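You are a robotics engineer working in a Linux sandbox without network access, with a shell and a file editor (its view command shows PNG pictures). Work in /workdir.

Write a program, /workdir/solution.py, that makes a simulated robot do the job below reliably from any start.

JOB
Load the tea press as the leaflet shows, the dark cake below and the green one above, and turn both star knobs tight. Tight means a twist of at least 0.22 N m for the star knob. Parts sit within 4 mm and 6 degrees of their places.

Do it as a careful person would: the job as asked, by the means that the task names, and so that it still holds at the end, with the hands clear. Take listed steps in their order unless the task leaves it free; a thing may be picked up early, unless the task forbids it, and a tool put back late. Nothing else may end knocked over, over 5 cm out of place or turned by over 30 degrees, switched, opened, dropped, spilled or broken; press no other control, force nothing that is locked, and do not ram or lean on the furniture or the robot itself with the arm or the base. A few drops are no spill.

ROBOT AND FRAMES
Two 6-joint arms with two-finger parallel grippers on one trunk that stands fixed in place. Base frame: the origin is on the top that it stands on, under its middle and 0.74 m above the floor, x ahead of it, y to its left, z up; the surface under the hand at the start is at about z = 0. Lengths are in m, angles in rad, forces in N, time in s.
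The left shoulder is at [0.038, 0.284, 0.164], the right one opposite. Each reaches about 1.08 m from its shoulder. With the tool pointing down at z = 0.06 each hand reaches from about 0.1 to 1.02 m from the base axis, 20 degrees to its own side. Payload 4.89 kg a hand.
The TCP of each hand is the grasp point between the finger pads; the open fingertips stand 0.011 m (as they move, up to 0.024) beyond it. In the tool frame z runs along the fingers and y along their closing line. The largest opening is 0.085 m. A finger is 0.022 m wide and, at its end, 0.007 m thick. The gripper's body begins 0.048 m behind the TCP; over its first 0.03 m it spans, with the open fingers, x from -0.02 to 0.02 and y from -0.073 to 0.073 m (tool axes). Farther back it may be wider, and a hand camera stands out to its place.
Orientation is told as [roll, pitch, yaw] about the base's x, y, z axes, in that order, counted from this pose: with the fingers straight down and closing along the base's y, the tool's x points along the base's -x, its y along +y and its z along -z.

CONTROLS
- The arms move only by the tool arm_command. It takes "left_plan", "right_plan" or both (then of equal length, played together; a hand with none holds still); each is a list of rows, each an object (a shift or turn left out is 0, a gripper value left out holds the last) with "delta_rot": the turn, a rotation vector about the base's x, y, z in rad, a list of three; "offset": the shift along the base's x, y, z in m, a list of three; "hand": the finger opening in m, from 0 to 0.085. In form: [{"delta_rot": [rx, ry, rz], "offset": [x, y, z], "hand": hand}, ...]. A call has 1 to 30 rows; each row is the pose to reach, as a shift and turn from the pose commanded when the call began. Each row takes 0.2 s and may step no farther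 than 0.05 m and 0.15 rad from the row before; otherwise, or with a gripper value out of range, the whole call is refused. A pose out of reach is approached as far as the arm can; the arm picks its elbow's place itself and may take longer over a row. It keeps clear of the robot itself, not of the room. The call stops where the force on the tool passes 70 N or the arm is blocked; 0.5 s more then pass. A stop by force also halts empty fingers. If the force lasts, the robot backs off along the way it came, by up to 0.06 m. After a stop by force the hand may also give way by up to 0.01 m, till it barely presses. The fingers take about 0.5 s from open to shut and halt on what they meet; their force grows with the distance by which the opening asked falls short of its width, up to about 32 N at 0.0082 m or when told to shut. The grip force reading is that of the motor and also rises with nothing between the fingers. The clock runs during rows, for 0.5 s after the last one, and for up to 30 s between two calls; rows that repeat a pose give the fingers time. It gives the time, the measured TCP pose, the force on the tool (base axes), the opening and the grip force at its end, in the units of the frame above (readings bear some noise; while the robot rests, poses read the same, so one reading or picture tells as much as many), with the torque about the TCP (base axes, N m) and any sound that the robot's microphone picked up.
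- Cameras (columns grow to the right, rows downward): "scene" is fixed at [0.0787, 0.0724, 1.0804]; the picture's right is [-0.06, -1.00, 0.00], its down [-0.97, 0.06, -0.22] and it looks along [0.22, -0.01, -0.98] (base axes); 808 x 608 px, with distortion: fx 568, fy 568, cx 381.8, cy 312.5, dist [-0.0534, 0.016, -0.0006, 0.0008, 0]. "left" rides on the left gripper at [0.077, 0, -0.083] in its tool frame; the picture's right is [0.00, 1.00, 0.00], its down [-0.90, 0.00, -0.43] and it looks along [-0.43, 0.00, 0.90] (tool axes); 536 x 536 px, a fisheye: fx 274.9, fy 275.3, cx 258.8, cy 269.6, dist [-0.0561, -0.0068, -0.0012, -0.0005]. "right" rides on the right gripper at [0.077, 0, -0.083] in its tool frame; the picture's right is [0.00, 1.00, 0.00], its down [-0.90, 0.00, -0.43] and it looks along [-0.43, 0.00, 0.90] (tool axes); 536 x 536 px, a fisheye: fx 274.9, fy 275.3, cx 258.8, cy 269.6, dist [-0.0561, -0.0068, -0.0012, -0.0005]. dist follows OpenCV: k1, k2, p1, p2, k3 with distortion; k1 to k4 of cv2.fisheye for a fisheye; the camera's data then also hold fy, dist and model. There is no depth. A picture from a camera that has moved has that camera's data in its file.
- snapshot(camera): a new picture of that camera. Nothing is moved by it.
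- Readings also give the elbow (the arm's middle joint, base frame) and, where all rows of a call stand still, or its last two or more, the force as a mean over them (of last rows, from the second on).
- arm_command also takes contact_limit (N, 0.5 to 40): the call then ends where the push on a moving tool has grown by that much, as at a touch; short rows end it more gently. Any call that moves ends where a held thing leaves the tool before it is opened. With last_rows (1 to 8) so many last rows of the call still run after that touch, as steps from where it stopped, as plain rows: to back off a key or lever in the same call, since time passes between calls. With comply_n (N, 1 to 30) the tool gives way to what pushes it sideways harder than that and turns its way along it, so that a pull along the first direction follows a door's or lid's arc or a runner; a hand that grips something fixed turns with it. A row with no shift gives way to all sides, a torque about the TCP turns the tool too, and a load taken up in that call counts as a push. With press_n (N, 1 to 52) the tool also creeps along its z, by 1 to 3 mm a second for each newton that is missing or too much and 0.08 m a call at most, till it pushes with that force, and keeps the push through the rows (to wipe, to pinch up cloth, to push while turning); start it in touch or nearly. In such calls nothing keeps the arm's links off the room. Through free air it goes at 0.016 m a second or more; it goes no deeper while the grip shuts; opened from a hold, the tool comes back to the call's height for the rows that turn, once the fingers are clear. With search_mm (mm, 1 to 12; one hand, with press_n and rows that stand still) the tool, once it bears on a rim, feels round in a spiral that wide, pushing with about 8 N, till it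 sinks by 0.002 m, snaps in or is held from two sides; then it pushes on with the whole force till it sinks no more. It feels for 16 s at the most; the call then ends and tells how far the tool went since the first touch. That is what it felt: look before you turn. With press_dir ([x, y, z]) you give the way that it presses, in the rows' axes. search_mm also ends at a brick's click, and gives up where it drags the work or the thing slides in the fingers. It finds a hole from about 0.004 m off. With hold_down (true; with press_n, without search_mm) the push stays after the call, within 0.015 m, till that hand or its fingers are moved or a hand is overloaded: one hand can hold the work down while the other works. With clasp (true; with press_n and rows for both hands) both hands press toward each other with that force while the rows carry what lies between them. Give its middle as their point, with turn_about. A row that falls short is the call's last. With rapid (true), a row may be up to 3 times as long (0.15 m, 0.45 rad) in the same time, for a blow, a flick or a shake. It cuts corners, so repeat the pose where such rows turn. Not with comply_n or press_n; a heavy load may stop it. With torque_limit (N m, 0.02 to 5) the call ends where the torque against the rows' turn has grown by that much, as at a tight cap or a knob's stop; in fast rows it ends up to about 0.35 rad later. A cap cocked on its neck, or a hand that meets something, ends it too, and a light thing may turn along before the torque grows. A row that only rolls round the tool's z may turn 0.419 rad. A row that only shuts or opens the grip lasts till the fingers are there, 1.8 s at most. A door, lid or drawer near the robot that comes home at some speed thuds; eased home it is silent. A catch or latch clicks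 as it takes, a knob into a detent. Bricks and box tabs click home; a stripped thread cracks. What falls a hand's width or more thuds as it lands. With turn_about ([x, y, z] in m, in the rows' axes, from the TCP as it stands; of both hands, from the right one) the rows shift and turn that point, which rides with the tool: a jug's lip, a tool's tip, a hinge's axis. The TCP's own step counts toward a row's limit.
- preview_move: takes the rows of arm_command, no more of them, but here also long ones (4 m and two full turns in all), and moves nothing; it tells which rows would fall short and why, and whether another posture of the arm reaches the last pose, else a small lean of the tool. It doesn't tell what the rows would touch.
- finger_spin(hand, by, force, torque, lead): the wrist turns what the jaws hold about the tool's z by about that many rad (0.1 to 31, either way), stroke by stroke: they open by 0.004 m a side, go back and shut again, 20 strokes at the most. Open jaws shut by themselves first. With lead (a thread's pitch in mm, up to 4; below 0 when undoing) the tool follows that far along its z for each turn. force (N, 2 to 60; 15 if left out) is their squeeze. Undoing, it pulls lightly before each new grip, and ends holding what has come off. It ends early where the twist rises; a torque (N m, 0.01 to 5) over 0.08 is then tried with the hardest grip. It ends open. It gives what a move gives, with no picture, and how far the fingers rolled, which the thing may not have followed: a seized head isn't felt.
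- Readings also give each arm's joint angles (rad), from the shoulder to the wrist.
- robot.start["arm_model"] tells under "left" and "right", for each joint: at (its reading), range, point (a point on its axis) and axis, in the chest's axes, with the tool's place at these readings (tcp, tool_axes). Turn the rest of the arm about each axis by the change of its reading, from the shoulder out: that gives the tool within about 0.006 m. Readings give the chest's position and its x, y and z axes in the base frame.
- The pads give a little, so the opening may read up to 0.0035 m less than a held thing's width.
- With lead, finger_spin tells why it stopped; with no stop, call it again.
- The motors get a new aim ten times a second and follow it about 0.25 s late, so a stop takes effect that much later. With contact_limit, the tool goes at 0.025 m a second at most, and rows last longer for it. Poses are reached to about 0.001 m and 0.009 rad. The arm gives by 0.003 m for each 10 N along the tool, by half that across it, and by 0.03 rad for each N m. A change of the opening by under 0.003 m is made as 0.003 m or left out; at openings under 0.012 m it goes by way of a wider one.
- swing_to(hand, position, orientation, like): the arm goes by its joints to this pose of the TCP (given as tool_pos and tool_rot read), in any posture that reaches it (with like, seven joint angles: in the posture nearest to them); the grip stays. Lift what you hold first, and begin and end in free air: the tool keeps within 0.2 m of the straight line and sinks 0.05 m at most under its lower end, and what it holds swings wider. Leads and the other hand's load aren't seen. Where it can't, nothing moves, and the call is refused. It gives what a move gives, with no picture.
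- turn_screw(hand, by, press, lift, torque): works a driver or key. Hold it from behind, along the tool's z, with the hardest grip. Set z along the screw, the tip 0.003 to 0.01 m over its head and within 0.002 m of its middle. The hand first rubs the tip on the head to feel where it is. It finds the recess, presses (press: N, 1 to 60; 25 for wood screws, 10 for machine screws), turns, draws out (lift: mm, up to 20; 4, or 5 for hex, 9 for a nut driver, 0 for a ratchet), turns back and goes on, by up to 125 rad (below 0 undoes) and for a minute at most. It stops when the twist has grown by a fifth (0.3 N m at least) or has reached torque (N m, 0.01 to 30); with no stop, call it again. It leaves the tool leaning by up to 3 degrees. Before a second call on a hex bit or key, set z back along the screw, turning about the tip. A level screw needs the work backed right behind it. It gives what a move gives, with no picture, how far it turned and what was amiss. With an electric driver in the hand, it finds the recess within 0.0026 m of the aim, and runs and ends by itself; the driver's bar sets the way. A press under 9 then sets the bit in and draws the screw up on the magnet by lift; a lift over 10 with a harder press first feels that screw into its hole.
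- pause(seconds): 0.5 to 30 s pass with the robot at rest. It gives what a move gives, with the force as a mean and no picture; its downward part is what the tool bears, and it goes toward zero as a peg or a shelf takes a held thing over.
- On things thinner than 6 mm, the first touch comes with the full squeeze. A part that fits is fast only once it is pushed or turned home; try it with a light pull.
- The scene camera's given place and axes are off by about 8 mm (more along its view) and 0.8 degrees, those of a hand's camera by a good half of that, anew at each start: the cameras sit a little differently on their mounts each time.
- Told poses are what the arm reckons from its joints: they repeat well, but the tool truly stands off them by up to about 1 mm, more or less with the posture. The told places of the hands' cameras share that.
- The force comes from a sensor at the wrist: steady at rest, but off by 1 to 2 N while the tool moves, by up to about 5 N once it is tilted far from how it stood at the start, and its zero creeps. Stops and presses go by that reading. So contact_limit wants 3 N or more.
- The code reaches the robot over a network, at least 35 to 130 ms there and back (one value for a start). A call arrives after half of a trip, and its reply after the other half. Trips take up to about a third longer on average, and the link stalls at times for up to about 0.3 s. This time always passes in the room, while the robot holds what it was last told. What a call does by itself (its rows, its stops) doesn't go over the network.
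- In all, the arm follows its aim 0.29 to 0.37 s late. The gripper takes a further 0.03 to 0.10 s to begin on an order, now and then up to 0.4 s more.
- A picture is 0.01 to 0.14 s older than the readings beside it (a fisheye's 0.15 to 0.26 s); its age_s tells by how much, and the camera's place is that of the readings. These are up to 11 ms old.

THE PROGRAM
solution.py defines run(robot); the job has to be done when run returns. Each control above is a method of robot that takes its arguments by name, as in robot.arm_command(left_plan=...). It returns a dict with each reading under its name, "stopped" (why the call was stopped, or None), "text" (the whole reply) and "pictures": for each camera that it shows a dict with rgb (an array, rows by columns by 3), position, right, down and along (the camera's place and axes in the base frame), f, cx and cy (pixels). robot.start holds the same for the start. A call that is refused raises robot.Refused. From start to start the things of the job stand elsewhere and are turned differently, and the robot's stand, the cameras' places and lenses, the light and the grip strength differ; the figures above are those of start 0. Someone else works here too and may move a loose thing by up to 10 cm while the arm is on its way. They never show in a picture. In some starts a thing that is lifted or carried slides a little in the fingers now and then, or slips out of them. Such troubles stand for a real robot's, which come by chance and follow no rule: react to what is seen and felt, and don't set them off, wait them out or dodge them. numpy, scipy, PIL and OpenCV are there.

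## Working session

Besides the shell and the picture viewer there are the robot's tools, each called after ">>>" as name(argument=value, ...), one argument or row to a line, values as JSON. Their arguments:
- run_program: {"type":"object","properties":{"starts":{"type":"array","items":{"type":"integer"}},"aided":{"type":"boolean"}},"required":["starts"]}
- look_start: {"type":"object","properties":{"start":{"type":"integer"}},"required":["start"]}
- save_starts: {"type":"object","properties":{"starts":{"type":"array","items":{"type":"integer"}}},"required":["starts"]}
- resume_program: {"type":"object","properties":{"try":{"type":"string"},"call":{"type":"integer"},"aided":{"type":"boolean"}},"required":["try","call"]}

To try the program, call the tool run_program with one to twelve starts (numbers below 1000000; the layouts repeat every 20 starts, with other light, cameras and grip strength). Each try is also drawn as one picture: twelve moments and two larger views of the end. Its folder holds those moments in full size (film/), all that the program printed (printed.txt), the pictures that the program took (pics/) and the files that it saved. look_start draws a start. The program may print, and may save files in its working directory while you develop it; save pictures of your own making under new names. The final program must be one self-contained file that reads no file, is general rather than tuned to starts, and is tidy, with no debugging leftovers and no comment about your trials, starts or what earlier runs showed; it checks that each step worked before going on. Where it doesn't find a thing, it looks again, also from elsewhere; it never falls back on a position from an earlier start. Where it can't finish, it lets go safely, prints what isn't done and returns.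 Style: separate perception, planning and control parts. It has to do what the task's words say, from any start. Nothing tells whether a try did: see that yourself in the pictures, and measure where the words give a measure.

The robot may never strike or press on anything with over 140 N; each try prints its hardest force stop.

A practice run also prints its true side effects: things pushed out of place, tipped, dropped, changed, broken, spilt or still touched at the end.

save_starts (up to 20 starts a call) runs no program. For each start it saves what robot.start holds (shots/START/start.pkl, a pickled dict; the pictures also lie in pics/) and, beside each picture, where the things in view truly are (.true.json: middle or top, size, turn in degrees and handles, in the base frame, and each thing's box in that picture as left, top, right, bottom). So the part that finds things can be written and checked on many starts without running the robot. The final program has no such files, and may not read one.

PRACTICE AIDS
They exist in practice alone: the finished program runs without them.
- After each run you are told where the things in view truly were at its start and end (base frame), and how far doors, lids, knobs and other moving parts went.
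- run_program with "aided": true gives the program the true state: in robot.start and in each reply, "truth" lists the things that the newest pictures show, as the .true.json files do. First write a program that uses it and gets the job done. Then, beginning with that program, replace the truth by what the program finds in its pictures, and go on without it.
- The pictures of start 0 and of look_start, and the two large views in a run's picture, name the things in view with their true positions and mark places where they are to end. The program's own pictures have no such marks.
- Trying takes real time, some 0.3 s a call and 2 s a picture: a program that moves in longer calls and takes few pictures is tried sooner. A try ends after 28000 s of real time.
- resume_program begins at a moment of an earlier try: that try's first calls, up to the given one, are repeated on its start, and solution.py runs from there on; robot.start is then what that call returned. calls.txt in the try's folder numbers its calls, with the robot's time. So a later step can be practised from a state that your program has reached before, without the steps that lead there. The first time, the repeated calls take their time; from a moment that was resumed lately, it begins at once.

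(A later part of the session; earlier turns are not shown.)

>>> run_program(
  starts=[1000,2021,3042,4063,5084,6105,7126,8147,9168,10189,11210,12231],
)

```text
start 1000: the program ran to its end; ended at 7036 s after 3175 calls; force stops 0; side effects: none; picture: runs/033_start1000/film.png
truly, at the start (base frame, m): mould ring middle [0.432, 0.061, 0.015], turned -159.0 degrees; dark tea cake middle [0.286, 0.331, 0.009], turned 177.0 degrees; plunger middle [0.426, 0.32, 0.012], turned -98.0 degrees; mould ring middle [0.283, -0.139, 0.015], turned 74.0 degrees; green tea cake middle [0.38, -0.145, 0.009], turned 70.0 degrees; plunger middle [0.17, -0.243, 0.012], turned 97.0 degrees; pressure cap middle [0.181, 0.211, 0.011], turned -104.0 degrees; yoke bar middle [0.18, 0.057, 0.009], turned -87.0 degrees; star knob middle [0.334, -0.355, 0.012], turned 138.0 degrees; star knob middle [0.09, 0.037, 0.012], turned 130.0 degrees; leaflet middle [0.613, 0.154, 0.133], turned -83.0 degrees
truly, at the end (base frame, m): mould ring middle [0.316, 0.05, 0.031], turned 155.0 degrees; dark tea cake middle [0.286, 0.331, 0.009], turned 177.0 degrees; plunger middle [0.426, 0.32, 0.012], turned -98.0 degrees; mould ring middle [0.283, -0.139, 0.015], turned 74.0 degrees; green tea cake middle [0.38, -0.145, 0.009], turned 70.0 degrees; pressure cap middle [0.181, 0.211, 0.011], turned -104.0 degrees; yoke bar middle [0.18, 0.057, 0.009], turned -87.0 degrees; star knob middle [0.09, 0.037, 0.012], turned 130.0 degrees; leaflet middle [0.613, 0.154, 0.133], turned -83.0 degrees
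Stopped because the dark tea cake could not be taken.  Not done: putting in the dark tea cake; putting in the plunger; putting in the mould ring; putting in the green tea cake; putting in the plunger; putting in the pressure cap; putting in the yoke bar; setting a star knob on its rod; setting a star knob on its rod; tightening the knobs

start 2021: the program ran to its end; ended at 722 s after 421 calls; force stops 0; side effects: none; picture: runs/033_start2021/film.png
truly, at the start (base frame, m): mould ring middle [0.432, 0.21, 0.015], turned -99.0 degrees; dark tea cake middle [0.034, 0.179, 0.009], turned 121.0 degrees; plunger middle [0.347, 0.306, 0.012], turned 87.0 degrees; mould ring middle [0.215, -0.249, 0.015], turned 14.0 degrees; green tea cake middle [0.458, -0.092, 0.009], turned -128.0 degrees; plunger middle [0.433, 0.045, 0.012], turned 131.0 degrees; pressure cap middle [0.25, 0.35, 0.011], turned 157.0 degrees; yoke bar middle [0.166, 0.149, 0.009], turned -78.0 degrees; star knob middle [0.259, -0.123, 0.012], turned 36.0 degrees; star knob middle [0.333, -0.081, 0.012], turned -89.0 degrees; leaflet middle [0.649, 0.007, 0.133], turned -89.0 degrees
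truly, at the end (base frame, m): mould ring middle [0.314, 0.101, 0.031], turned -99.0 degrees; plunger middle [0.314, 0.101, 0.094], turned 42.0 degrees; mould ring middle [0.315, 0.1, 0.072], turned 25.0 degrees; plunger middle [0.315, 0.101, 0.053], turned 116.0 degrees; pressure cap middle [0.314, 0.101, 0.111], turned 161.0 degrees; yoke bar middle [0.315, 0.1, 0.131], turned -90.0 degrees; star knob middle [0.315, 0.165, 0.152], turned -95.0 degrees; star knob middle [0.315, 0.035, 0.152], turned 142.0 degrees; leaflet middle [0.649, 0.007, 0.133], turned -89.0 degrees
The press is loaded; its knobs stand twists of 0.36 and 0.49 N m.

start 3042: the program ran to its end; ended at 945 s after 523 calls; force stops 0; side effects: none; picture: runs/033_start3042/film.png
truly, at the start (base frame, m): mould ring middle [0.327, 0.232, 0.015], turned 33.0 degrees; dark tea cake middle [0.305, 0.374, 0.009], turned 39.0 degrees; plunger middle [0.343, 0.468, 0.012], turned -19.0 degrees; mould ring middle [0.476, 0.158, 0.015], turned -125.0 degrees; green tea cake middle [0.294, -0.161, 0.009], turned -54.0 degrees; plunger middle [0.402, -0.155, 0.012], turned 111.0 degrees; pressure cap middle [0.109, 0.236, 0.011], turned -6.0 degrees; yoke bar middle [0.113, 0.029, 0.009], turned -77.0 degrees; star knob middle [0.263, -0.376, 0.012], turned -105.0 degrees; star knob middle [0.474, 0.023, 0.012], turned -2.0 degrees; leaflet middle [0.654, 0.097, 0.133], turned -86.0 degrees
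truly, at the end (base frame, m): mould ring middle [0.364, 0.05, 0.072], turned 33.0 degrees; plunger middle [0.364, 0.049, 0.094], turned -9.0 degrees; mould ring middle [0.365, 0.049, 0.031], turned -155.0 degrees; plunger middle [0.365, 0.049, 0.053], turned 141.0 degrees; pressure cap middle [0.364, 0.049, 0.111], turned -2.0 degrees; yoke bar middle [0.364, 0.05, 0.131], turned -90.0 degrees; star knob middle [0.365, 0.115, 0.152], turned 130.0 degrees; star knob middle [0.365, -0.015, 0.152], turned -28.0 degrees; leaflet middle [0.654, 0.097, 0.133], turned -86.0 degrees
The press is loaded; its knobs stand twists of 0.38 and 0.52 N m.

start 4063: the program ran to its end; ended at 786 s after 463 calls; force stops 0; side effects: none; picture: runs/033_start4063/film.png
truly, at the start (base frame, m): mould ring middle [0.256, 0.08, 0.015], turned -53.0 degrees; dark tea cake middle [0.041, -0.1, 0.009], turned -99.0 degrees; plunger middle [0.343, 0.194, 0.012], turned -140.0 degrees; mould ring middle [0.064, -0.193, 0.015], turned -87.0 degrees; green tea cake middle [0.152, -0.174, 0.009], turned -149.0 degrees; plunger middle [0.274, -0.124, 0.012], turned 150.0 degrees; pressure cap middle [0.176, 0.197, 0.011], turned 15.0 degrees; yoke bar middle [0.028, 0.149, 0.009], turned 59.0 degrees; star knob middle [0.333, -0.365, 0.012], turned -170.0 degrees; star knob middle [0.241, -0.336, 0.012], turned -125.0 degrees; leaflet middle [0.457, -0.091, 0.133], turned -95.0 degrees
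truly, at the end (base frame, m): mould ring middle [0.165, 0.001, 0.031], turned -98.0 degrees; plunger middle [0.166, 0.0, 0.053], turned -170.0 degrees; mould ring middle [0.165, 0.001, 0.072], turned -94.0 degrees; plunger middle [0.164, 0.001, 0.094], turned 151.0 degrees; pressure cap middle [0.164, 0.001, 0.111], turned 20.0 degrees; yoke bar middle [0.164, 0.001, 0.131], turned 90.0 degrees; star knob middle [0.165, 0.065, 0.152], turned 73.0 degrees; star knob middle [0.165, -0.065, 0.152], turned 104.0 degrees; leaflet middle [0.457, -0.091, 0.133], turned -95.0 degrees
The press is loaded; its knobs stand twists of 0.56 and 0.37 N m.

start 5084: the program ran to its end; ended at 824 s after 556 calls; force stops 0; side effects: none; picture: runs/033_start5084/film.png
truly, at the start (base frame, m): mould ring middle [0.193, 0.361, 0.015], turned -171.0 degrees; dark tea cake middle [0.035, 0.209, 0.009], turned -29.0 degrees; plunger middle [0.426, 0.233, 0.012], turned 127.0 degrees; mould ring middle [0.199, -0.076, 0.015], turned 136.0 degrees; green tea cake middle [0.374, -0.186, 0.009], turned -91.0 degrees; plunger middle [0.363, -0.113, 0.012], turned 79.0 degrees; pressure cap middle [0.292, 0.332, 0.011], turned 109.0 degrees; yoke bar middle [0.163, 0.093, 0.009], turned 65.0 degrees; star knob middle [0.379, -0.368, 0.012], turned -137.0 degrees; star knob middle [0.259, -0.285, 0.012], turned 38.0 degrees; leaflet middle [0.615, 0.125, 0.133], turned -100.0 degrees
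truly, at the end (base frame, m): mould ring middle [0.315, 0.05, 0.072], turned 173.0 degrees; plunger middle [0.315, 0.049, 0.094], turned 126.0 degrees; mould ring middle [0.315, 0.049, 0.031], turned 136.0 degrees; plunger middle [0.315, 0.05, 0.053], turned 49.0 degrees; pressure cap middle [0.315, 0.049, 0.111], turned 109.0 degrees; yoke bar middle [0.316, 0.05, 0.131], turned 90.0 degrees; star knob middle [0.315, 0.115, 0.152], turned 100.0 degrees; star knob middle [0.315, -0.015, 0.152], turned -85.0 degrees; leaflet middle [0.615, 0.125, 0.133], turned -100.0 degrees
The press is loaded; its knobs stand twists of 0.35 and 0.48 N m.

start 6105: the program ran to its end; ended at 569 s after 384 calls; force stops 0; side effects: none; picture: runs/033_start6105/film.png
truly, at the start (base frame, m): mould ring middle [0.199, 0.231, 0.015], turned 38.0 degrees; dark tea cake middle [0.397, 0.399, 0.009], turned -82.0 degrees; plunger middle [0.069, 0.166, 0.012], turned 94.0 degrees; mould ring middle [0.362, -0.127, 0.015], turned 74.0 degrees; green tea cake middle [0.422, -0.03, 0.009], turned 85.0 degrees; plunger middle [0.156, -0.053, 0.012], turned -4.0 degrees; pressure cap middle [0.27, 0.439, 0.011], turned 28.0 degrees; yoke bar middle [0.415, 0.253, 0.009], turned 131.0 degrees; star knob middle [0.171, 0.039, 0.012], turned 29.0 degrees; star knob middle [0.443, -0.301, 0.012], turned -157.0 degrees; leaflet middle [0.602, 0.053, 0.133], turned -90.0 degrees
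truly, at the end (base frame, m): mould ring middle [0.315, 0.1, 0.031], turned 68.0 degrees; plunger middle [0.315, 0.1, 0.094], turned 69.0 degrees; mould ring middle [0.316, 0.1, 0.072], turned 73.0 degrees; plunger middle [0.315, 0.1, 0.053], turned 39.0 degrees; pressure cap middle [0.316, 0.101, 0.111], turned 39.0 degrees; yoke bar middle [0.315, 0.1, 0.131], turned 90.0 degrees; star knob middle [0.091, 0.014, 0.016], turned 76.0 degrees; star knob middle [0.315, 0.165, 0.159], turned 107.0 degrees; leaflet middle [0.602, 0.053, 0.133], turned -90.0 degrees
Stopped because a knob is not on its rod.  Not done: tightening the knobs

start 7126: the program ran to its end; ended at 666 s after 426 calls; force stops 0; side effects: none; picture: runs/033_start7126/film.png
truly, at the start (base frame, m): mould ring middle [0.365, 0.259, 0.015], turned -6.0 degrees; dark tea cake middle [0.569, 0.279, 0.009], turned 176.0 degrees; plunger middle [0.486, 0.049, 0.012], turned 135.0 degrees; mould ring middle [0.211, 0.06, 0.015], turned 178.0 degrees; green tea cake middle [0.29, -0.238, 0.009], turned -70.0 degrees; plunger middle [0.298, -0.13, 0.012], turned -41.0 degrees; pressure cap middle [0.277, 0.258, 0.011], turned -85.0 degrees; yoke bar middle [0.477, 0.16, 0.009], turned -9.0 degrees; star knob middle [0.299, -0.356, 0.012], turned 118.0 degrees; star knob middle [0.468, -0.223, 0.012], turned 54.0 degrees; leaflet middle [0.698, 0.006, 0.133], turned -90.0 degrees
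truly, at the end (base frame, m): mould ring middle [0.365, 0.051, 0.072], turned 38.0 degrees; plunger middle [0.365, 0.051, 0.053], turned 135.0 degrees; mould ring middle [0.365, 0.051, 0.031], turned 163.0 degrees; plunger middle [0.364, 0.051, 0.094], turned -31.0 degrees; pressure cap middle [0.365, 0.051, 0.111], turned -85.0 degrees; yoke bar middle [0.365, 0.05, 0.131], turned -91.0 degrees; star knob middle [0.365, 0.115, 0.152], turned -12.0 degrees; star knob middle [0.365, -0.015, 0.152], turned -40.0 degrees; leaflet middle [0.698, 0.006, 0.133], turned -90.0 degrees
The press is loaded; its knobs stand twists of 0.40 and 0.43 N m.

start 8147: the program ran to its end; ended at 665 s after 415 calls; force stops 0; side effects: none; picture: runs/033_start8147/film.png
truly, at the start (base frame, m): mould ring middle [0.151, 0.081, 0.015], turned 161.0 degrees; dark tea cake middle [0.507, 0.269, 0.009], turned -31.0 degrees; plunger middle [0.358, 0.147, 0.012], turned -29.0 degrees; mould ring middle [0.405, -0.445, 0.015], turned -154.0 degrees; green tea cake middle [0.24, -0.216, 0.009], turned -127.0 degrees; plunger middle [0.501, -0.05, 0.012], turned 172.0 degrees; pressure cap middle [0.184, 0.273, 0.011], turned -21.0 degrees; yoke bar middle [0.234, -0.07, 0.009], turned -99.0 degrees; star knob middle [0.515, 0.027, 0.012], turned -62.0 degrees; star knob middle [0.323, -0.279, 0.012], turned -84.0 degrees; leaflet middle [0.71, 0.062, 0.133], turned -89.0 degrees
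truly, at the end (base frame, m): mould ring middle [0.364, -0.049, 0.031], turned 146.0 degrees; plunger middle [0.364, -0.048, 0.094], turned -30.0 degrees; mould ring middle [0.365, -0.048, 0.072], turned -169.0 degrees; green tea cake middle [0.365, -0.048, 0.073], turned -126.0 degrees; plunger middle [0.365, -0.048, 0.053], turned 171.0 degrees; pressure cap middle [0.364, -0.048, 0.111], turned -21.0 degrees; yoke bar middle [0.364, -0.05, 0.131], turned -90.0 degrees; star knob middle [0.365, -0.115, 0.152], turned 163.0 degrees; star knob middle [0.365, 0.015, 0.152], turned 150.0 degrees
The press is loaded; its knobs stand twists of 0.38 and 0.37 N m.

start 9168: the program ran to its end; ended at 803 s after 513 calls; force stops 0; side effects: none; picture: runs/033_start9168/film.png
truly, at the start (base frame, m): mould ring middle [0.162, 0.136, 0.015], turned 116.0 degrees; dark tea cake middle [0.362, 0.118, 0.009], turned 68.0 degrees; plunger middle [0.47, -0.22, 0.012], turned 40.0 degrees; mould ring middle [0.22, -0.041, 0.015], turned 40.0 degrees; green tea cake middle [0.327, -0.299, 0.009], turned -24.0 degrees; plunger middle [0.187, -0.141, 0.012], turned 49.0 degrees; pressure cap middle [0.273, 0.243, 0.011], turned 151.0 degrees; yoke bar middle [0.475, 0.011, 0.009], turned 109.0 degrees; star knob middle [0.182, -0.275, 0.012], turned 42.0 degrees; star knob middle [0.486, -0.364, 0.012], turned 14.0 degrees; leaflet middle [0.658, -0.138, 0.133], turned -94.0 degrees
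truly, at the end (base frame, m): mould ring middle [0.365, -0.049, 0.072], turned 101.0 degrees; plunger middle [0.365, -0.048, 0.053], turned 70.0 degrees; mould ring middle [0.366, -0.049, 0.031], turned 40.0 degrees; plunger middle [0.365, -0.049, 0.094], turned 49.0 degrees; pressure cap middle [0.365, -0.048, 0.111], turned 154.0 degrees; yoke bar middle [0.366, -0.049, 0.131], turned 90.0 degrees; star knob middle [0.365, -0.115, 0.152], turned -89.0 degrees; star knob middle [0.365, 0.015, 0.152], turned 151.0 degrees; leaflet middle [0.658, -0.138, 0.133], turned -94.0 degrees
The press is loaded; its knobs stand twists of 0.43 and 0.39 N m.

start 10189: the program ran to its end; ended at 745 s after 475 calls; force stops 0; side effects: none; picture: runs/033_start10189/film.png
truly, at the start (base frame, m): mould ring middle [0.328, 0.218, 0.015], turned -5.0 degrees; dark tea cake middle [0.375, 0.459, 0.009], turned 106.0 degrees; plunger middle [0.133, 0.146, 0.012], turned 172.0 degrees; mould ring middle [0.5, -0.052, 0.015], turned -34.0 degrees; green tea cake middle [0.338, -0.293, 0.009], turned 66.0 degrees; plunger middle [0.375, -0.177, 0.012], turned 173.0 degrees; pressure cap middle [0.229, 0.327, 0.011], turned -139.0 degrees; yoke bar middle [0.245, -0.073, 0.009], turned 81.0 degrees; star knob middle [0.404, 0.193, 0.012], turned -13.0 degrees; star knob middle [0.497, -0.206, 0.012], turned 8.0 degrees; leaflet middle [0.678, 0.063, 0.133], turned -97.0 degrees
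truly, at the end (base frame, m): mould ring middle [0.364, 0.049, 0.072], turned 9.0 degrees; plunger middle [0.365, 0.049, 0.094], turned 171.0 degrees; mould ring middle [0.365, 0.05, 0.031], turned -19.0 degrees; plunger middle [0.365, 0.05, 0.053], turned 172.0 degrees; pressure cap middle [0.365, 0.049, 0.111], turned -135.0 degrees; yoke bar middle [0.366, 0.05, 0.131], turned 90.0 degrees; star knob middle [0.365, -0.015, 0.152], turned -54.0 degrees; star knob middle [0.365, 0.115, 0.152], turned -103.0 degrees; leaflet middle [0.678, 0.063, 0.133], turned -97.0 degrees
The press is loaded; its knobs stand twists of 0.59 and 0.44 N m.

start 11210: the program ran to its end; ended at 695 s after 423 calls; force stops 0; side effects: none; picture: runs/033_start11210/film.png
truly, at the start (base frame, m): mould ring middle [0.41, 0.332, 0.015], turned 151.0 degrees; dark tea cake middle [0.116, 0.129, 0.009], turned -147.0 degrees; plunger middle [0.297, 0.328, 0.012], turned 170.0 degrees; mould ring middle [0.114, -0.121, 0.015], turned 15.0 degrees; green tea cake middle [0.402, -0.227, 0.009], turned -67.0 degrees; plunger middle [0.413, -0.135, 0.012], turned 107.0 degrees; pressure cap middle [0.486, 0.024, 0.011], turned 85.0 degrees; yoke bar middle [0.31, -0.16, 0.009], turned 74.0 degrees; star knob middle [0.396, -0.364, 0.012], turned -102.0 degrees; star knob middle [0.151, -0.031, 0.012], turned -21.0 degrees; leaflet middle [0.656, -0.069, 0.133], turned -88.0 degrees
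truly, at the end (base frame, m): mould ring middle [0.366, 0.05, 0.031], turned 137.0 degrees; plunger middle [0.365, 0.05, 0.094], turned 169.0 degrees; mould ring middle [0.365, 0.05, 0.072], turned 5.0 degrees; plunger middle [0.366, 0.051, 0.053], turned 106.0 degrees; pressure cap middle [0.365, 0.049, 0.111], turned 85.0 degrees; yoke bar middle [0.365, 0.05, 0.131], turned 89.0 degrees; star knob middle [0.365, 0.115, 0.152], turned 179.0 degrees; star knob middle [0.365, -0.015, 0.152], turned -176.0 degrees; leaflet middle [0.656, -0.069, 0.133], turned -88.0 degrees
The press is loaded; its knobs stand twists of 0.36 and 0.36 N m.

start 12231: the program ran to its end; ended at 786 s after 479 calls; force stops 0; side effects: none; picture: runs/033_start12231/film.png
truly, at the start (base frame, m): mould ring middle [0.513, -0.078, 0.015], turned -1.0 degrees; dark tea cake middle [0.378, 0.273, 0.009], turned 52.0 degrees; plunger middle [0.391, 0.143, 0.012], turned 10.0 degrees; mould ring middle [0.479, -0.418, 0.015], turned 70.0 degrees; green tea cake middle [0.225, -0.362, 0.009], turned 55.0 degrees; plunger middle [0.209, -0.073, 0.012], turned 59.0 degrees; pressure cap middle [0.506, 0.299, 0.011], turned -43.0 degrees; yoke bar middle [0.247, 0.144, 0.009], turned -114.0 degrees; star knob middle [0.26, -0.177, 0.012], turned -118.0 degrees; star knob middle [0.395, -0.256, 0.012], turned 4.0 degrees; leaflet middle [0.707, -0.071, 0.133], turned -89.0 degrees
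truly, at the end (base frame, m): mould ring middle [0.365, -0.049, 0.031], turned 12.0 degrees; plunger middle [0.365, -0.051, 0.094], turned -16.0 degrees; mould ring middle [0.365, -0.05, 0.072], turned 40.0 degrees; pressure cap middle [0.366, -0.051, 0.111], turned -16.0 degrees; yoke bar middle [0.366, -0.05, 0.131], turned -90.0 degrees; star knob middle [0.365, 0.015, 0.152], turned 75.0 degrees; star knob middle [0.365, -0.115, 0.152], turned 172.0 degrees; leaflet middle [0.707, -0.071, 0.133], turned -89.0 degrees
The press is loaded; its knobs stand twists of 0.48 and 0.41 N m.
```

```bash
cd /workdir && ls && ls runs | tail -20 && wc -l src/*.py && ls runs/033_start1000 runs/033_start6105 | head -40
```

```text
dev
mk.sh
pics
runs
shots
solution.py
src
start0
032_start123
032_start125
032_start127
032_start129
032_start131
032_start133
032_start135
032_start137
033_start1000
033_start10189
033_start11210
033_start12231
033_start2021
033_start3042
033_start4063
033_start5084
033_start6105
033_start7126
033_start8147
033_start9168
   255 src/a_things.py
   589 src/b_perception.py
   446 src/c_planning.py
   173 src/d_control.py
   566 src/e_job.py
  2029 src/prod.py
  4058 total
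runs/033_start1000:
calls.txt
film
film.png
pics
printed.txt
solution.py

runs/033_start6105:
calls.txt
film
film.png
pics
printed.txt
solution.py
```

```bash
cd /workdir && cat src/e_job.py
```

```text
# ---------------------------------------------------------------------------
# The job
# ---------------------------------------------------------------------------

TRUSTED, FOUND = 0.5, 0.45      # the least trust in a part that stands upright, and in one that was hunted
MOST_MISFIT = 0.5               # pixels, of a calibrated camera
TIGHT = 0.35                    # N m: the twist that each knob has to stand, with a margin on 0.22
ATTEMPTS, TAKES = 6, 8          # for each step, and for each taking within it


class Job:
    """The steps of the job, each of which checks its own result."""

    def __init__(self, robot):
        self.robot = robot
        self.arms = [Arm(robot, "left"), Arm(robot, "right")]
        self.room = Room([arm.swing for arm in self.arms])
        self.lost_at = None             # where the part that is wanted next was last seen or felt
        self.troubled = False           # whether the present step has gone wrong before
        self.offset = np.zeros(2)       # of the top of the stack from the press's axis
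        self.knobs = {}                 # the knob on each rod

    # -- Getting about

    def balls(self, arm):
        balls = hand_balls(max(arm.opening, 0.06))
        return balls if arm.held is None else np.vstack([balls, part_balls(arm.held)])

    def route(self, arm, goal, floor):
        if self.room.leaflet is None:
            floor = OVER_ALL
        return plan_route(self.room, arm.swing, arm.aimed(), goal, self.balls(arm), floor)

    def travel(self, goal, floor=0.12, **options):
        self.arm.move(*self.route(self.arm, goal, floor), **options)

    def park(self, arm):
        parked = arm.swing.parked()
        if gap(arm.pose, parked) > 0.05:
            arm.move(*self.route(arm, parked, OVER_ALL), hold=0)

    def use(self, arm):
        """Make this the working arm."""
        for other in self.arms:
            if other is not arm:
                self.park(other)
        self.arm = arm

    # -- Looking

    def look_from(self, pose):
        """A view from this pose of the working hand, or None if it can't get there."""
        arm = self.arm
        pose = arm.swing.unwound(pose)
        clearance = self.room.clearance(arm.swing, pose[None], hand_balls(FULL_OPENING), self.room.solids())[0]
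        route = self.route(arm, pose, min(pose[Z], OVER_PRESS))
        if not (arm.swing.reaches(pose) and clearance > 0.01 and arm.can_follow(route)):
            return None
        arm.move(*route, hand=FULL_OPENING)
        return arm.look()

    def sweep(self, places):
        """Views from poses given for the left hand and mirrored for the right."""
        side = self.arm.swing.side
        return list(filter(None, (self.look_from(pose_of(x, side * y, z, side * yaw)) for x, y, z, yaw in places)))

    def survey(self):
        """Find the press, the leaflet and the parts, and calibrate both hands' cameras."""
        room = self.room
        pictures = self.robot.start["pictures"]
        wide = [View(pictures[arm.name]) for arm in self.arms]
        taken = []
        for arm in self.arms:
            self.use(arm)
            views = self.sweep([(0.42, 0.3, OVER_ALL, 0.0), (0.4, 0.03, OVER_ALL, 0.0), (0.2, 0.12, OVER_ALL, -1.57)])
            if room.press is None:
                room.press = find_press(views)
            if room.press is None:
                views += self.sweep([(0.28, y, OVER_ALL, 0.0) for y in (0.25, 0.0, -0.25)])
                room.press = find_press(views + [View(pictures["scene"])])
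            if room.press is None:
                raise Failure("the press was not found")
            wide += views
            room.leaflet, room.wall = find_leaflet(wide), find_table_end(wide) + 0.02
            self.calibrate_camera()
            arm.table = np.median([view.table for view in views], 0)
            for view in views:
                view.correct(arm.correction)
            taken += views
        room.leaflet = find_leaflet(wide)
        for view in taken:
            self.note(view)

    def calibrate_camera(self):
        """Look at the empty press from afar, then from close by, and fit the camera's mounting to it."""
        arm, room, views = self.arm, self.room, []

        def fits_with(places):
            views.extend(filter(None, (self.look_from(pose_of(*room.press[:2]) + pose_of(*place)) for place in places)))
            if len(views) < 4:
                return False
            arm.press, arm.correction, error = calibrate(views, room.press, arm.correction)
            self.report("calibrated", len(views), arm.press[:2] - room.press[:2], arm.correction, error)
            return error < MOST_MISFIT

        for low, high, turn in ((0.19, 0.29, 0.0), (0.22, 0.33, 0.5)):
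            if fits_with([(0.03, 0, high, turn), (0.03, -0.06, low, turn), (0.03, 0.06, low, turn),
                          (0, 0, low, turn - 1.4), (0, 0, low, turn + 1.4)]):
                room.press = arm.press
                yaws = wrap(room.press[YAW] + np.pi / 4, np.pi / 2) + np.arange(-2, 3) * np.pi / 2
                yaws = sorted(yaws, key=lambda yaw: abs(yaw - arm.swing.bearing(room.press)))[:3]
                if fits_with([(0, 0, 0.075, yaw) for yaw in sorted(yaws, reverse=True)]):
                    return
        raise Failure(f"the {arm.name} camera could not be calibrated on the press")

    def note(self, view, area=WORK_AREA, expected=None):
        """Bring the list of loose parts up to date with a view; less is asked of one that is expected."""
        room = self.room

        def in_view(part):
            sight = part.pose[:3] - view.position
            rim = to_outer(part.pose, part.kind.edges[:, :3])
            return (np.hypot(*sight[:2]) < min(-0.9 * sight[2], 0.15) and view.shows(rim).all()
                    and not room.hides(view.position, part, view.fingers + (0, 0, 0, 0.01)))

        def trusted(part):
            foreseen = expected is not None and part.kind is expected.kind and gap(part.pose, expected.pose) < 0.015
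            least = 0.6 * TRUSTED if foreseen else max(TRUSTED, room.mistrust(part))
            return part.trust > least and not room.hides(view.position, part, view.fingers)

        room.note([part for part in find_parts(view, area) if trusted(part)], in_view)

    def views_round(self, place):
        """Views of a place from three sides, by the first hand that can take them."""
        for arm in sorted(self.arms, key=lambda arm: (arm.swing.polar(place)[0] > 0.8, arm is not self.arm)):
            turns = sorted((-1.8, 0.0, 1.8), reverse=bool(arm.pose[YAW] > arm.swing.bearing(place)))
            plans = [plan_views(self.room, arm.swing, place, turn) for turn in turns]
            if all(len(poses) for poses in plans):
                self.use(arm)
                views = [view for poses in plans for view in islice(filter(None, map(self.look_from, poses)), 1)]
                if len(views) > 1:
                    return views
        return []

    def hunt(self, views, kind, known):
        """A search in these views for a part that is not among the known ones."""
        solids = self.room.robot + self.room.fixed() + [solid_of(part) for part in known]
        twins = [ball for part in (*known, *self.knobs.values()) if part.kind is kind for ball in part_balls(part)]
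        return Hunt(views, kind, partial(self.room.distance, solids=solids), twins)

    def identify(self, kind, views, place, known):
        """The part of a kind, other than the known ones, that the views show round a place; or None."""
        room = self.room
        for view in views:
            self.note(view)
        fresh = [part for part in room.parts if part.kind is kind
                 and all(old.kind is not kind or gap(old.pose, part.pose) > 0.02 for old in known)]
        part = next((part for part in fresh if stands_in(views, part)), None)
        if part is None:
            hints = [part.middle for part in fresh[:2]]
            if gap(place, room.press) < 0.1:
                hints.append(np.r_[room.press[:2], room.stack_top + kind.waist])
            part = self.hunt(views, kind, known).find(area_round(place, 0.25), hints)
        if kind is CAP and part is not None and part.flat:
            return part.laid_flat(cap_overturned(views, part))
        return part

    def examine(self, kind, place):
        """Look for a part that has been near a place and may lie in any way; returns it or None."""
        known, found = list(self.room.parts), None
        for _ in range(3):
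            views = self.views_round(place)
            part = self.identify(kind, views, place, known) if views else None
            if part is None or part.trust < 0.7 * FOUND:
                break
            found = part
            if gap(part.middle, place) < 0.08 or (part.upright and not kind.sided):
                break
            place = part.middle
        if found is None or found.trust < FOUND:
            return None
        self.room.note([found], lambda old: old.kind is kind and overlap(old, found))
        return found if found in self.room.parts else None

    def search(self, kind):
        """The part of a kind to take next: one that was lost, else one that is known, else any on the table."""
        room = self.room
        part = self.lost_at is not None and self.examine(kind, self.lost_at)
        self.lost_at = None
        if part or room.likeliest(kind):
            return part or room.likeliest(kind)
        places = [(0.2, 0.0, 0.24, -1.57), (0.17, -0.2, 0.24, -1.57), (0.36, 0.12, 0.24, 0.0), (0.42, 0.36, 0.24, 0.0),
                  (0.58, 0.45, OVER_ALL, 0.0), (0.58, 0.1, OVER_ALL, 0.0), (0.25, 0.15, 0.24, 2.5)]
        views = []
        for arm in sorted(self.arms, key=lambda arm: arm is not self.arm):
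            self.use(arm)
            for view in (view for place in places for view in self.sweep([place])):
                views.append(view)
                self.note(view)
                if room.likeliest(kind):
                    return room.likeliest(kind)
        for place in self.hunt(views, kind, room.parts).places(WORK_AREA, 4):
            part = self.examine(kind, place) or room.likeliest(kind)
            if part:
                return part
        raise Failure(f"no {kind.name} was found")

    def lose(self, part):
        """No longer rely on where a part was seen."""
        self.room.parts = [other for other in self.room.parts if other is not part]
        self.lost_at = part.middle

    # -- Taking a part

    def reach(self, plan, opening):
        """Bring a hand near the best pose that a plan offers for either arm; returns that pose or None."""
        ways = [(cost - 0.8 * (arm is self.arm), pose, arm) for arm in self.arms for cost, pose in plan(arm)]
        for margin, (_, pose, arm) in product((0.02, 0.0), sorted(ways, key=lambda way: way[0])[:25]):
            self.use(arm)
            route = self.route(arm, backed(pose, LOOK_RISE), 0.09)
            if arm.can_follow(route + [pose], margin):
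                arm.move(*route, hand=opening)
                return pose
        return None

    def take(self, kind):
        """Find a part of this kind, stand it upright if need be, grasp it and lift it."""
        misses = 0
        for _ in range(TAKES):
            part = self.search(kind)
            grasp = None
            if misses < 2 or part.upright:
                grasp = self.reach(lambda arm: plan_grasps(self.room, arm.swing, part, arm.pose), wide_of(kind))
            if grasp is None:
                misses = 0
                self.shove(part)
                continue
            if part.upright:
                part, grasp = self.confirm(part, grasp)
            if part is None:
                continue
            if not self.close_on(part, grasp):
                misses += 1
            elif part.upright and not grasp[PITCH]:
                return
            else:
                self.set_aside()
        raise Failure(f"the {kind.name} could not be taken")

    def confirm(self, part, grasp):
        """Look at a part from just above; returns it and its grasp as they now are, unless it has moved."""
        arm, room, kind = self.arm, self.room, part.kind
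        self.note(arm.look(), area_round(part.pose, 0.2), part)
        seen = min((other for other in room.parts if other.kind is kind and other is not part),
                   key=lambda other: gap(other.pose, part.pose), default=None)
        if seen is None or gap(seen.pose, part.pose) > 0.12:
            self.lose(part)
            room.doubt(part)
            return None, None
        room.parts = [other for other in room.parts if other is not part]
        period = {BAR: np.pi, KNOB: np.pi / 6}.get(kind)
        grasp = grasp_pose(seen, grasp[YAW] + (wrap(seen.pose[YAW] - part.pose[YAW], period) if period else 0.0),
                           grasp[PITCH])
        if (gap(seen.pose, part.pose) > 0.015 or not arm.swing.reaches(grasp)
                or approach_clearance(room, arm.swing, seen, grasp, wide_of(kind)) < LEAST_GAP):
            return None, None
        return seen, grasp

    def close_on(self, part, grasp):
        """Come down on a part, shut the jaws and lift it; returns whether the hand has it."""
        arm, kind = self.arm, part.kind
        arm.settle(backed(grasp, 0.03 if part.upright else 0.06), shift=0.02)
        if not arm.creep(grasp, limit=8.0) and arm.shut_on(kind):
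            if part.upright and not grasp[PITCH]:
                arm.held = self.sight_in_hand(part)
            else:
                arm.held = Part(kind, pose_within(arm.pose, part.pose))
        if arm.held is None:
            self.lose(part)
            arm.let_go(wide_of(kind))
            arm.move(backed(grasp, LOOK_RISE), hold=0)
            return False
        self.room.parts.remove(part)
        arm.move(backed(grasp + pose_of(z=LIFT / 3), LIFT * 2 / 3), hold=0)
        return True

    def sight_in_hand(self, part):
        """Look at the upright part that the jaws have shut on; returns it in the hand's frame, if it is there."""
        arm, kind = self.arm, part.kind
        spin = part.pose[YAW] - arm.pose[YAW] if kind is KNOB else 0.0
        expected = pose_of(*to_inner(arm.pose, part.pose[:3]) * (1, 0, 1), spin=spin)
        view = arm.in_hand(arm.look())
        seen = fit_grasped_part(view, kind, expected)
        shift = seen.pose[X] - expected[X]
        self.report("grasped", shift, seen.trust)
        if abs(shift) > 0.004:
            return None
        arm.grip = Grip(view, seen)
        return Part(kind, expected + pose_of(shift / 2))

    def check_grip(self):
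        """Look how the part now sits in the jaws, and allow for it."""
        arm = self.arm
        slide = arm.grip.slide(arm.in_hand(arm.look()))
        self.report("slide", slide[:3], slide[4:])
        arm.held.pose[Z] += slide[Z]
        if abs(slide[X]) > 0.0015 or abs(slide[PITCH]) > 0.06:
            raise Failure(f"the {arm.held.kind.name} turned in the jaws")

    def set_aside(self):
        """Set the held part down on a free spot of the table, as upright as the hand can."""
        arm, held = self.arm, self.arm.held
        for pose in plan_putting_aside(self.room, arm.swing, held, arm.pose):
            route = self.route(arm, pose + pose_of(z=0.025), 0.08)
            if arm.can_follow(route + [pose], 0.02):
                break
        else:
            raise Failure(f"there is no place to set the {held.kind.name} down")
        arm.move(*route)
        arm.lower(pose[Z] - 0.012)
        self.lost_at = to_outer(arm.pose, held.middle[None])[0]
        arm.let_go(wide_of(held.kind))
        arm.move(backed(arm.aimed() + pose_of(z=0.005), LOOK_RISE), hold=0)

    def shove(self, part):
        """Push over a part that the jaws can't get round, or draw it into the open."""
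        room = self.room
        for spot, shift, from_above in plan_shoves(room, part):
            start = self.reach(lambda arm: plan_touches(room, arm.swing, part, spot, shift), 0.0)
            if start is not None:
                break
        self.lose(part)
        if start is None:
            room.doubt(part)
            raise Failure(f"the {part.kind.name} is out of reach")
        arm = self.arm
        arm.move(backed(start, 0.015), shift=0.02)
        if not arm.creep(start, limit=4.0) and from_above:
            arm.lower(start[Z] - 0.008, limit=4.0)
        arm.slide(shift, press=from_above and (part.kind is not RING or part.on_edge))
        arm.move(backed(arm.aimed(), LOOK_RISE), hold=0)
        if room.encloses(part):
            raise Failure(f"the {part.kind.name} lay askew in the press")

    # -- Putting things right

    def persist(self, step):
        """Do a step; where it goes wrong, free the hand and do it again."""
        for attempt in range(ATTEMPTS):
            self.troubled = attempt > 0
            try:
                if self.troubled:
                    self.free_hand()
                return step()
            except (Failure, self.robot.Refused, ValueError, IndexError, cv2.error) as trouble:
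                self.report("TROUBLE", trouble, self.arm.pose)
                last = str(trouble)
        raise Failure(last)

    def free_hand(self):
        """Set down what the hand still holds, or note where it was lost."""
        arm = self.arm
        if arm.held is not None and not arm.still_holds():
            self.lost_at, arm.held = arm.pose, None
        elif arm.held is None and arm.opening > 0.01:
            arm.let_go(arm.opening + 0.012)
        escapes = plan_escapes(self.room, arm.swing, arm.aimed(), self.balls(arm))
        for pose in islice((pose for pose in escapes if arm.can_follow([pose])), 1):
            if gap(pose, arm.aimed()) > 0.01:
                arm.move(pose, hold=0)
        if arm.held is not None:
            self.set_aside()

    # -- Loading the press

    def bring(self, place, entry, yaws):
        """Carry the held part over a place; returns the hand's pose with its foot just above entry."""
        arm = self.arm
        yaw = plan_setting(self.room, arm.swing, arm.held, np.r_[place, entry - 0.01], yaws, arm.pose)
        self.travel(arm.swing.unwound(hand_pose_for(arm.held, np.r_[place, entry + 0.02], yaw)), floor=0.08)
        self.check_grip()
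        pose = arm.swing.unwound(hand_pose_for(arm.held, np.r_[place, entry + 0.006], yaw))
        arm.settle(pose)
        return pose

    def sight_on_press(self, kind, pose):
        """Look at the press from above; returns the part of this kind that stands at a pose, or None."""
        arm = self.arm
        self.travel(arm.swing.unwound(pose_of(*pose[:2], OVER_PRESS, arm.pose[YAW])), OVER_PRESS, hand=wide_of(kind))
        part = fit_part(arm.look(), kind, pose, 0.004)
        self.report("seated", part.pose[:2] - pose[:2], part.trust)
        return part if part.trust > TRUSTED and (kind in CAKES or gap(part.pose, pose) < 0.004) else None

    def fell_into_place(self, layer):
        """The part of a layer, if after a mishap it looks and feels as if it sits in its place."""
        arm, kind = self.arm, layer.kind
        if not (self.troubled and self.sight_on_press(kind, arm.press + pose_of(z=layer.seat))):
            return None
        rim = 0.024 * heading(arm.press[YAW] + np.pi / 2) * (kind is RING)
        top = arm.touch(arm.press[:2] + rim, layer.seat + kind.height, margin=0.025)
        self.report("NOTE felt top", top - layer.seat - kind.height)
        if abs(top - layer.seat - kind.height) > 0.002:
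            return None
        return self.sight_on_press(kind, arm.press + pose_of(z=layer.seat))

    def load(self, layer):
        """Put the next part of the leaflet into the press."""
        part = self.fell_into_place(layer)
        if part is None:
            self.take(layer.kind)
            self.insert(layer)
            part = self.sight_on_press(layer.kind, self.arm.press + pose_of(z=layer.seat))
        if part is None:
            self.lost_at = self.room.press
            raise Failure(f"the {layer.kind.name} is not in its place")
        if layer.kind not in CAKES:
            self.offset = part.pose[:2] - self.arm.press[:2]
        self.room.fitted.append(part)
        self.lost_at = None

    def insert(self, layer):
        """Lower the held part into its place and let it go."""
        arm, kind = self.arm, layer.kind

        def home():
            """The hand's height when the part is seated, or when the fingers round a cake meet the ring."""
            return layer.entry + fingertip(kind.width) if kind in CAKES else layer.seat - arm.held.pose[Z]

        place = arm.press[:2] + (0 if kind is BAR else self.offset / 2)
        yaws = arm.press[YAW] + np.arange(0, 2 * np.pi - 0.01, np.pi if kind is BAR else np.pi / 12)
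        above = self.bring(place, layer.entry, yaws)
        arm.lower(home() - 0.005)
        self.report("lower", kind.name, arm.position[Z] - home(), arm.force)
        if arm.position[Z] > home() + 0.0025:
            self.check_grip()
        if arm.position[Z] > home() + 0.0025:
            arm.feel_for_hole()
            self.report("NOTE felt", arm.position - above[:3], arm.position[Z] - home(), arm.force)
            arm.lower(home() - 0.005)
            self.report("NOTE lower", kind.name, arm.position[Z] - home(), arm.force)
        if arm.position[Z] > home() + 0.0025:
            arm.rise(above[Z] + 0.015)
            raise Failure(f"the {kind.name} did not go in")
        arm.let_go(kind.width + 0.012)
        arm.rise(OVER_PRESS, hand=wide_of(kind))

    # -- The knobs

    def start_knob(self, side):
        """Set a knob on a rod and turn it till the thread holds it."""
        place = self.room.rod(side, self.arm.press)
        knob = self.troubled and self.sight_on_press(KNOB, pose_of(*place, ROD_TOP - 0.001))
        if knob:
            self.grip_knob(side, knob.pose[Z], WRIST_TURN - 0.05)
            self.arm.held = Part(KNOB, pose_of(z=-KNOB.tip - fingertip(KNOB.width)))
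        else:
            self.take(KNOB)
            place = self.room.rod(side, self.arm.press)
            above = self.bring(place, ROD_TOP, [self.arm.swing.bearing(place) + WRIST_TURN - 0.05])
            self.arm.lower(above[Z] - 0.012, limit=4.0)
        arm, self.lost_at = self.arm, None
        foot = arm.axes @ arm.held.pose[:3]
        self.report("knob touch", arm.position[Z] + foot[Z], arm.force)
        arm.roll(-5.0, 0.3, press_n=4.0, torque_limit=0.3, turn_about=[foot[X], foot[Y], 0.0])
        height = arm.position[Z]
        self.report("first", height + foot[Z], arm.force)
        arm.command([{"offset": [0, 0, 0.003]}] * 3)
        self.report("pull", arm.position[Z] - height, arm.force)
        if arm.position[Z] - height > 0.0015:
            arm.rise(OVER_PRESS)
            raise Failure("the thread did not take the star knob")
        arm.command([{"offset": [0, 0, -0.003]}])
        self.knobs[side] = Part(KNOB, pose_of(*place, height + foot[Z]))
        self.room.fitted.append(self.knobs[side])
        arm.let_go(KNOB.width + 0.012)

    def grip_knob(self, side, foot, turn):
        """Grip the knob on a rod, with the wrist turned this far from its middle."""
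        arm = self.arm
        place = self.room.rod(side, arm.press)
        pose = pose_of(*place, foot + KNOB.tip + fingertip(KNOB.width), arm.swing.bearing(place) + turn)
        if gap(arm.pose, pose) > 0.01 or arm.opening < KNOB.width:
            arm.rise(OVER_PRESS)
            self.travel(pose_of(*place, OVER_PRESS, pose[YAW]), OVER_PRESS, hand=KNOB.width + 0.012, hold=0)
        elif abs(pose[YAW] - arm.pose[YAW]) > ROW_TURN:
            arm.roll(pose[YAW] - arm.aimed()[YAW])
        arm.settle(pose)
        if not arm.shut_on(KNOB):
            raise Failure("a knob is not on its rod")

    def run_down(self, side, foot):
        """Turn a knob, stroke by stroke, till its foot is down at this height or it resists."""
        arm, knob = self.arm, self.knobs[side]
        while knob.pose[Z] - foot > 0.00005:
            angle = min((knob.pose[Z] - foot) * 2 * np.pi / THREAD_PITCH, 2 * WRIST_TURN - 0.2)
            self.grip_knob(side, knob.pose[Z], angle / 2)
            before = arm.pose[YAW]
            stopped = arm.roll(-angle, lead=THREAD_PITCH, torque_limit=0.2)
            knob.pose[Z] -= (before - arm.pose[YAW]) * THREAD_PITCH / (2 * np.pi)
            self.report("stroke", side, angle, stopped, knob.pose[Z], arm.force, arm.torque[Z])
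            arm.let_go(KNOB.width + 0.012)
            if stopped:
                return

    def nip(self, side, most):
        """Turn a knob in small steps by an angle at most; returns the angle and the twist reached."""
        arm, knob = self.arm, self.knobs[side]
        self.grip_knob(side, knob.pose[Z], most / 2)
        turned, twist = 0.0, 0.0
        while turned < most and twist < TIGHT:
            step = 0.06 if twist < 0.12 else 0.03
            arm.roll(-step, lead=THREAD_PITCH)
            turned, twist = turned + step, arm.torque[Z]
            self.report("nip", side, turned, twist)
        knob.pose[Z] -= turned * THREAD_PITCH / (2 * np.pi)
        arm.let_go(KNOB.width + 0.012)
        return turned, twist

    def tighten(self):
        """Bring both knobs down level with each other, then tighten them in turns."""
        arm, room = self.arm, self.room
        for side in (-1, 1):
            self.run_down(side, BAR_TOP + 0.002)
        seat = arm.touch(arm.press[:2], BAR_TOP)
        if abs(seat - BAR_TOP) > 0.004:
            raise Failure("the yoke bar does not rest on the cap")
        for side, knob in self.knobs.items():
            self.report("touch", seat, knob.pose[Z])
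            knob.pose[Z] = arm.touch(room.rod(side, arm.press), knob.pose[Z] + KNOB.height) - KNOB.height
            self.report("touch", seat, knob.pose[Z])
        for side in (1, -1):
            self.run_down(side, seat)
        firm = []
        for side in (-1, 1) * 10:
            turned, twist = self.nip(side, 0.5)
            firm = firm + [twist] if twist >= TIGHT and turned < 0.25 else []
            if len(firm) == 2:
                print(f"The press is loaded; its knobs stand twists of {firm[0]:.2f} and {firm[1]:.2f} N m.")
                return
        raise Failure("the knobs did not come tight")

    def withdraw(self):
        """Leave the hand empty and clear of everything."""
        self.free_hand()
        self.arm.rise(OVER_ALL)


def run(robot):
    job = Job(robot)
    steps = [("finding the press and its parts", job.survey)]
    steps += [(f"putting in the {layer.kind.name}", partial(job.load, layer)) for layer in LAYERS]
    steps += [("setting a star knob on its rod", partial(job.start_knob, side)) for side in (-1, 1)]
    steps += [("tightening the knobs", job.tighten)]
    try:
        while steps:
            job.persist(steps[0][1])
            del steps[0]
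    except Failure as trouble:
        print(f"Stopped because {trouble}.  Not done:", "; ".join(name for name, _ in steps))
    try:
        job.persist(job.withdraw)
    except Failure as trouble:
        print(f"The hand could not be withdrawn because {trouble}.")
```

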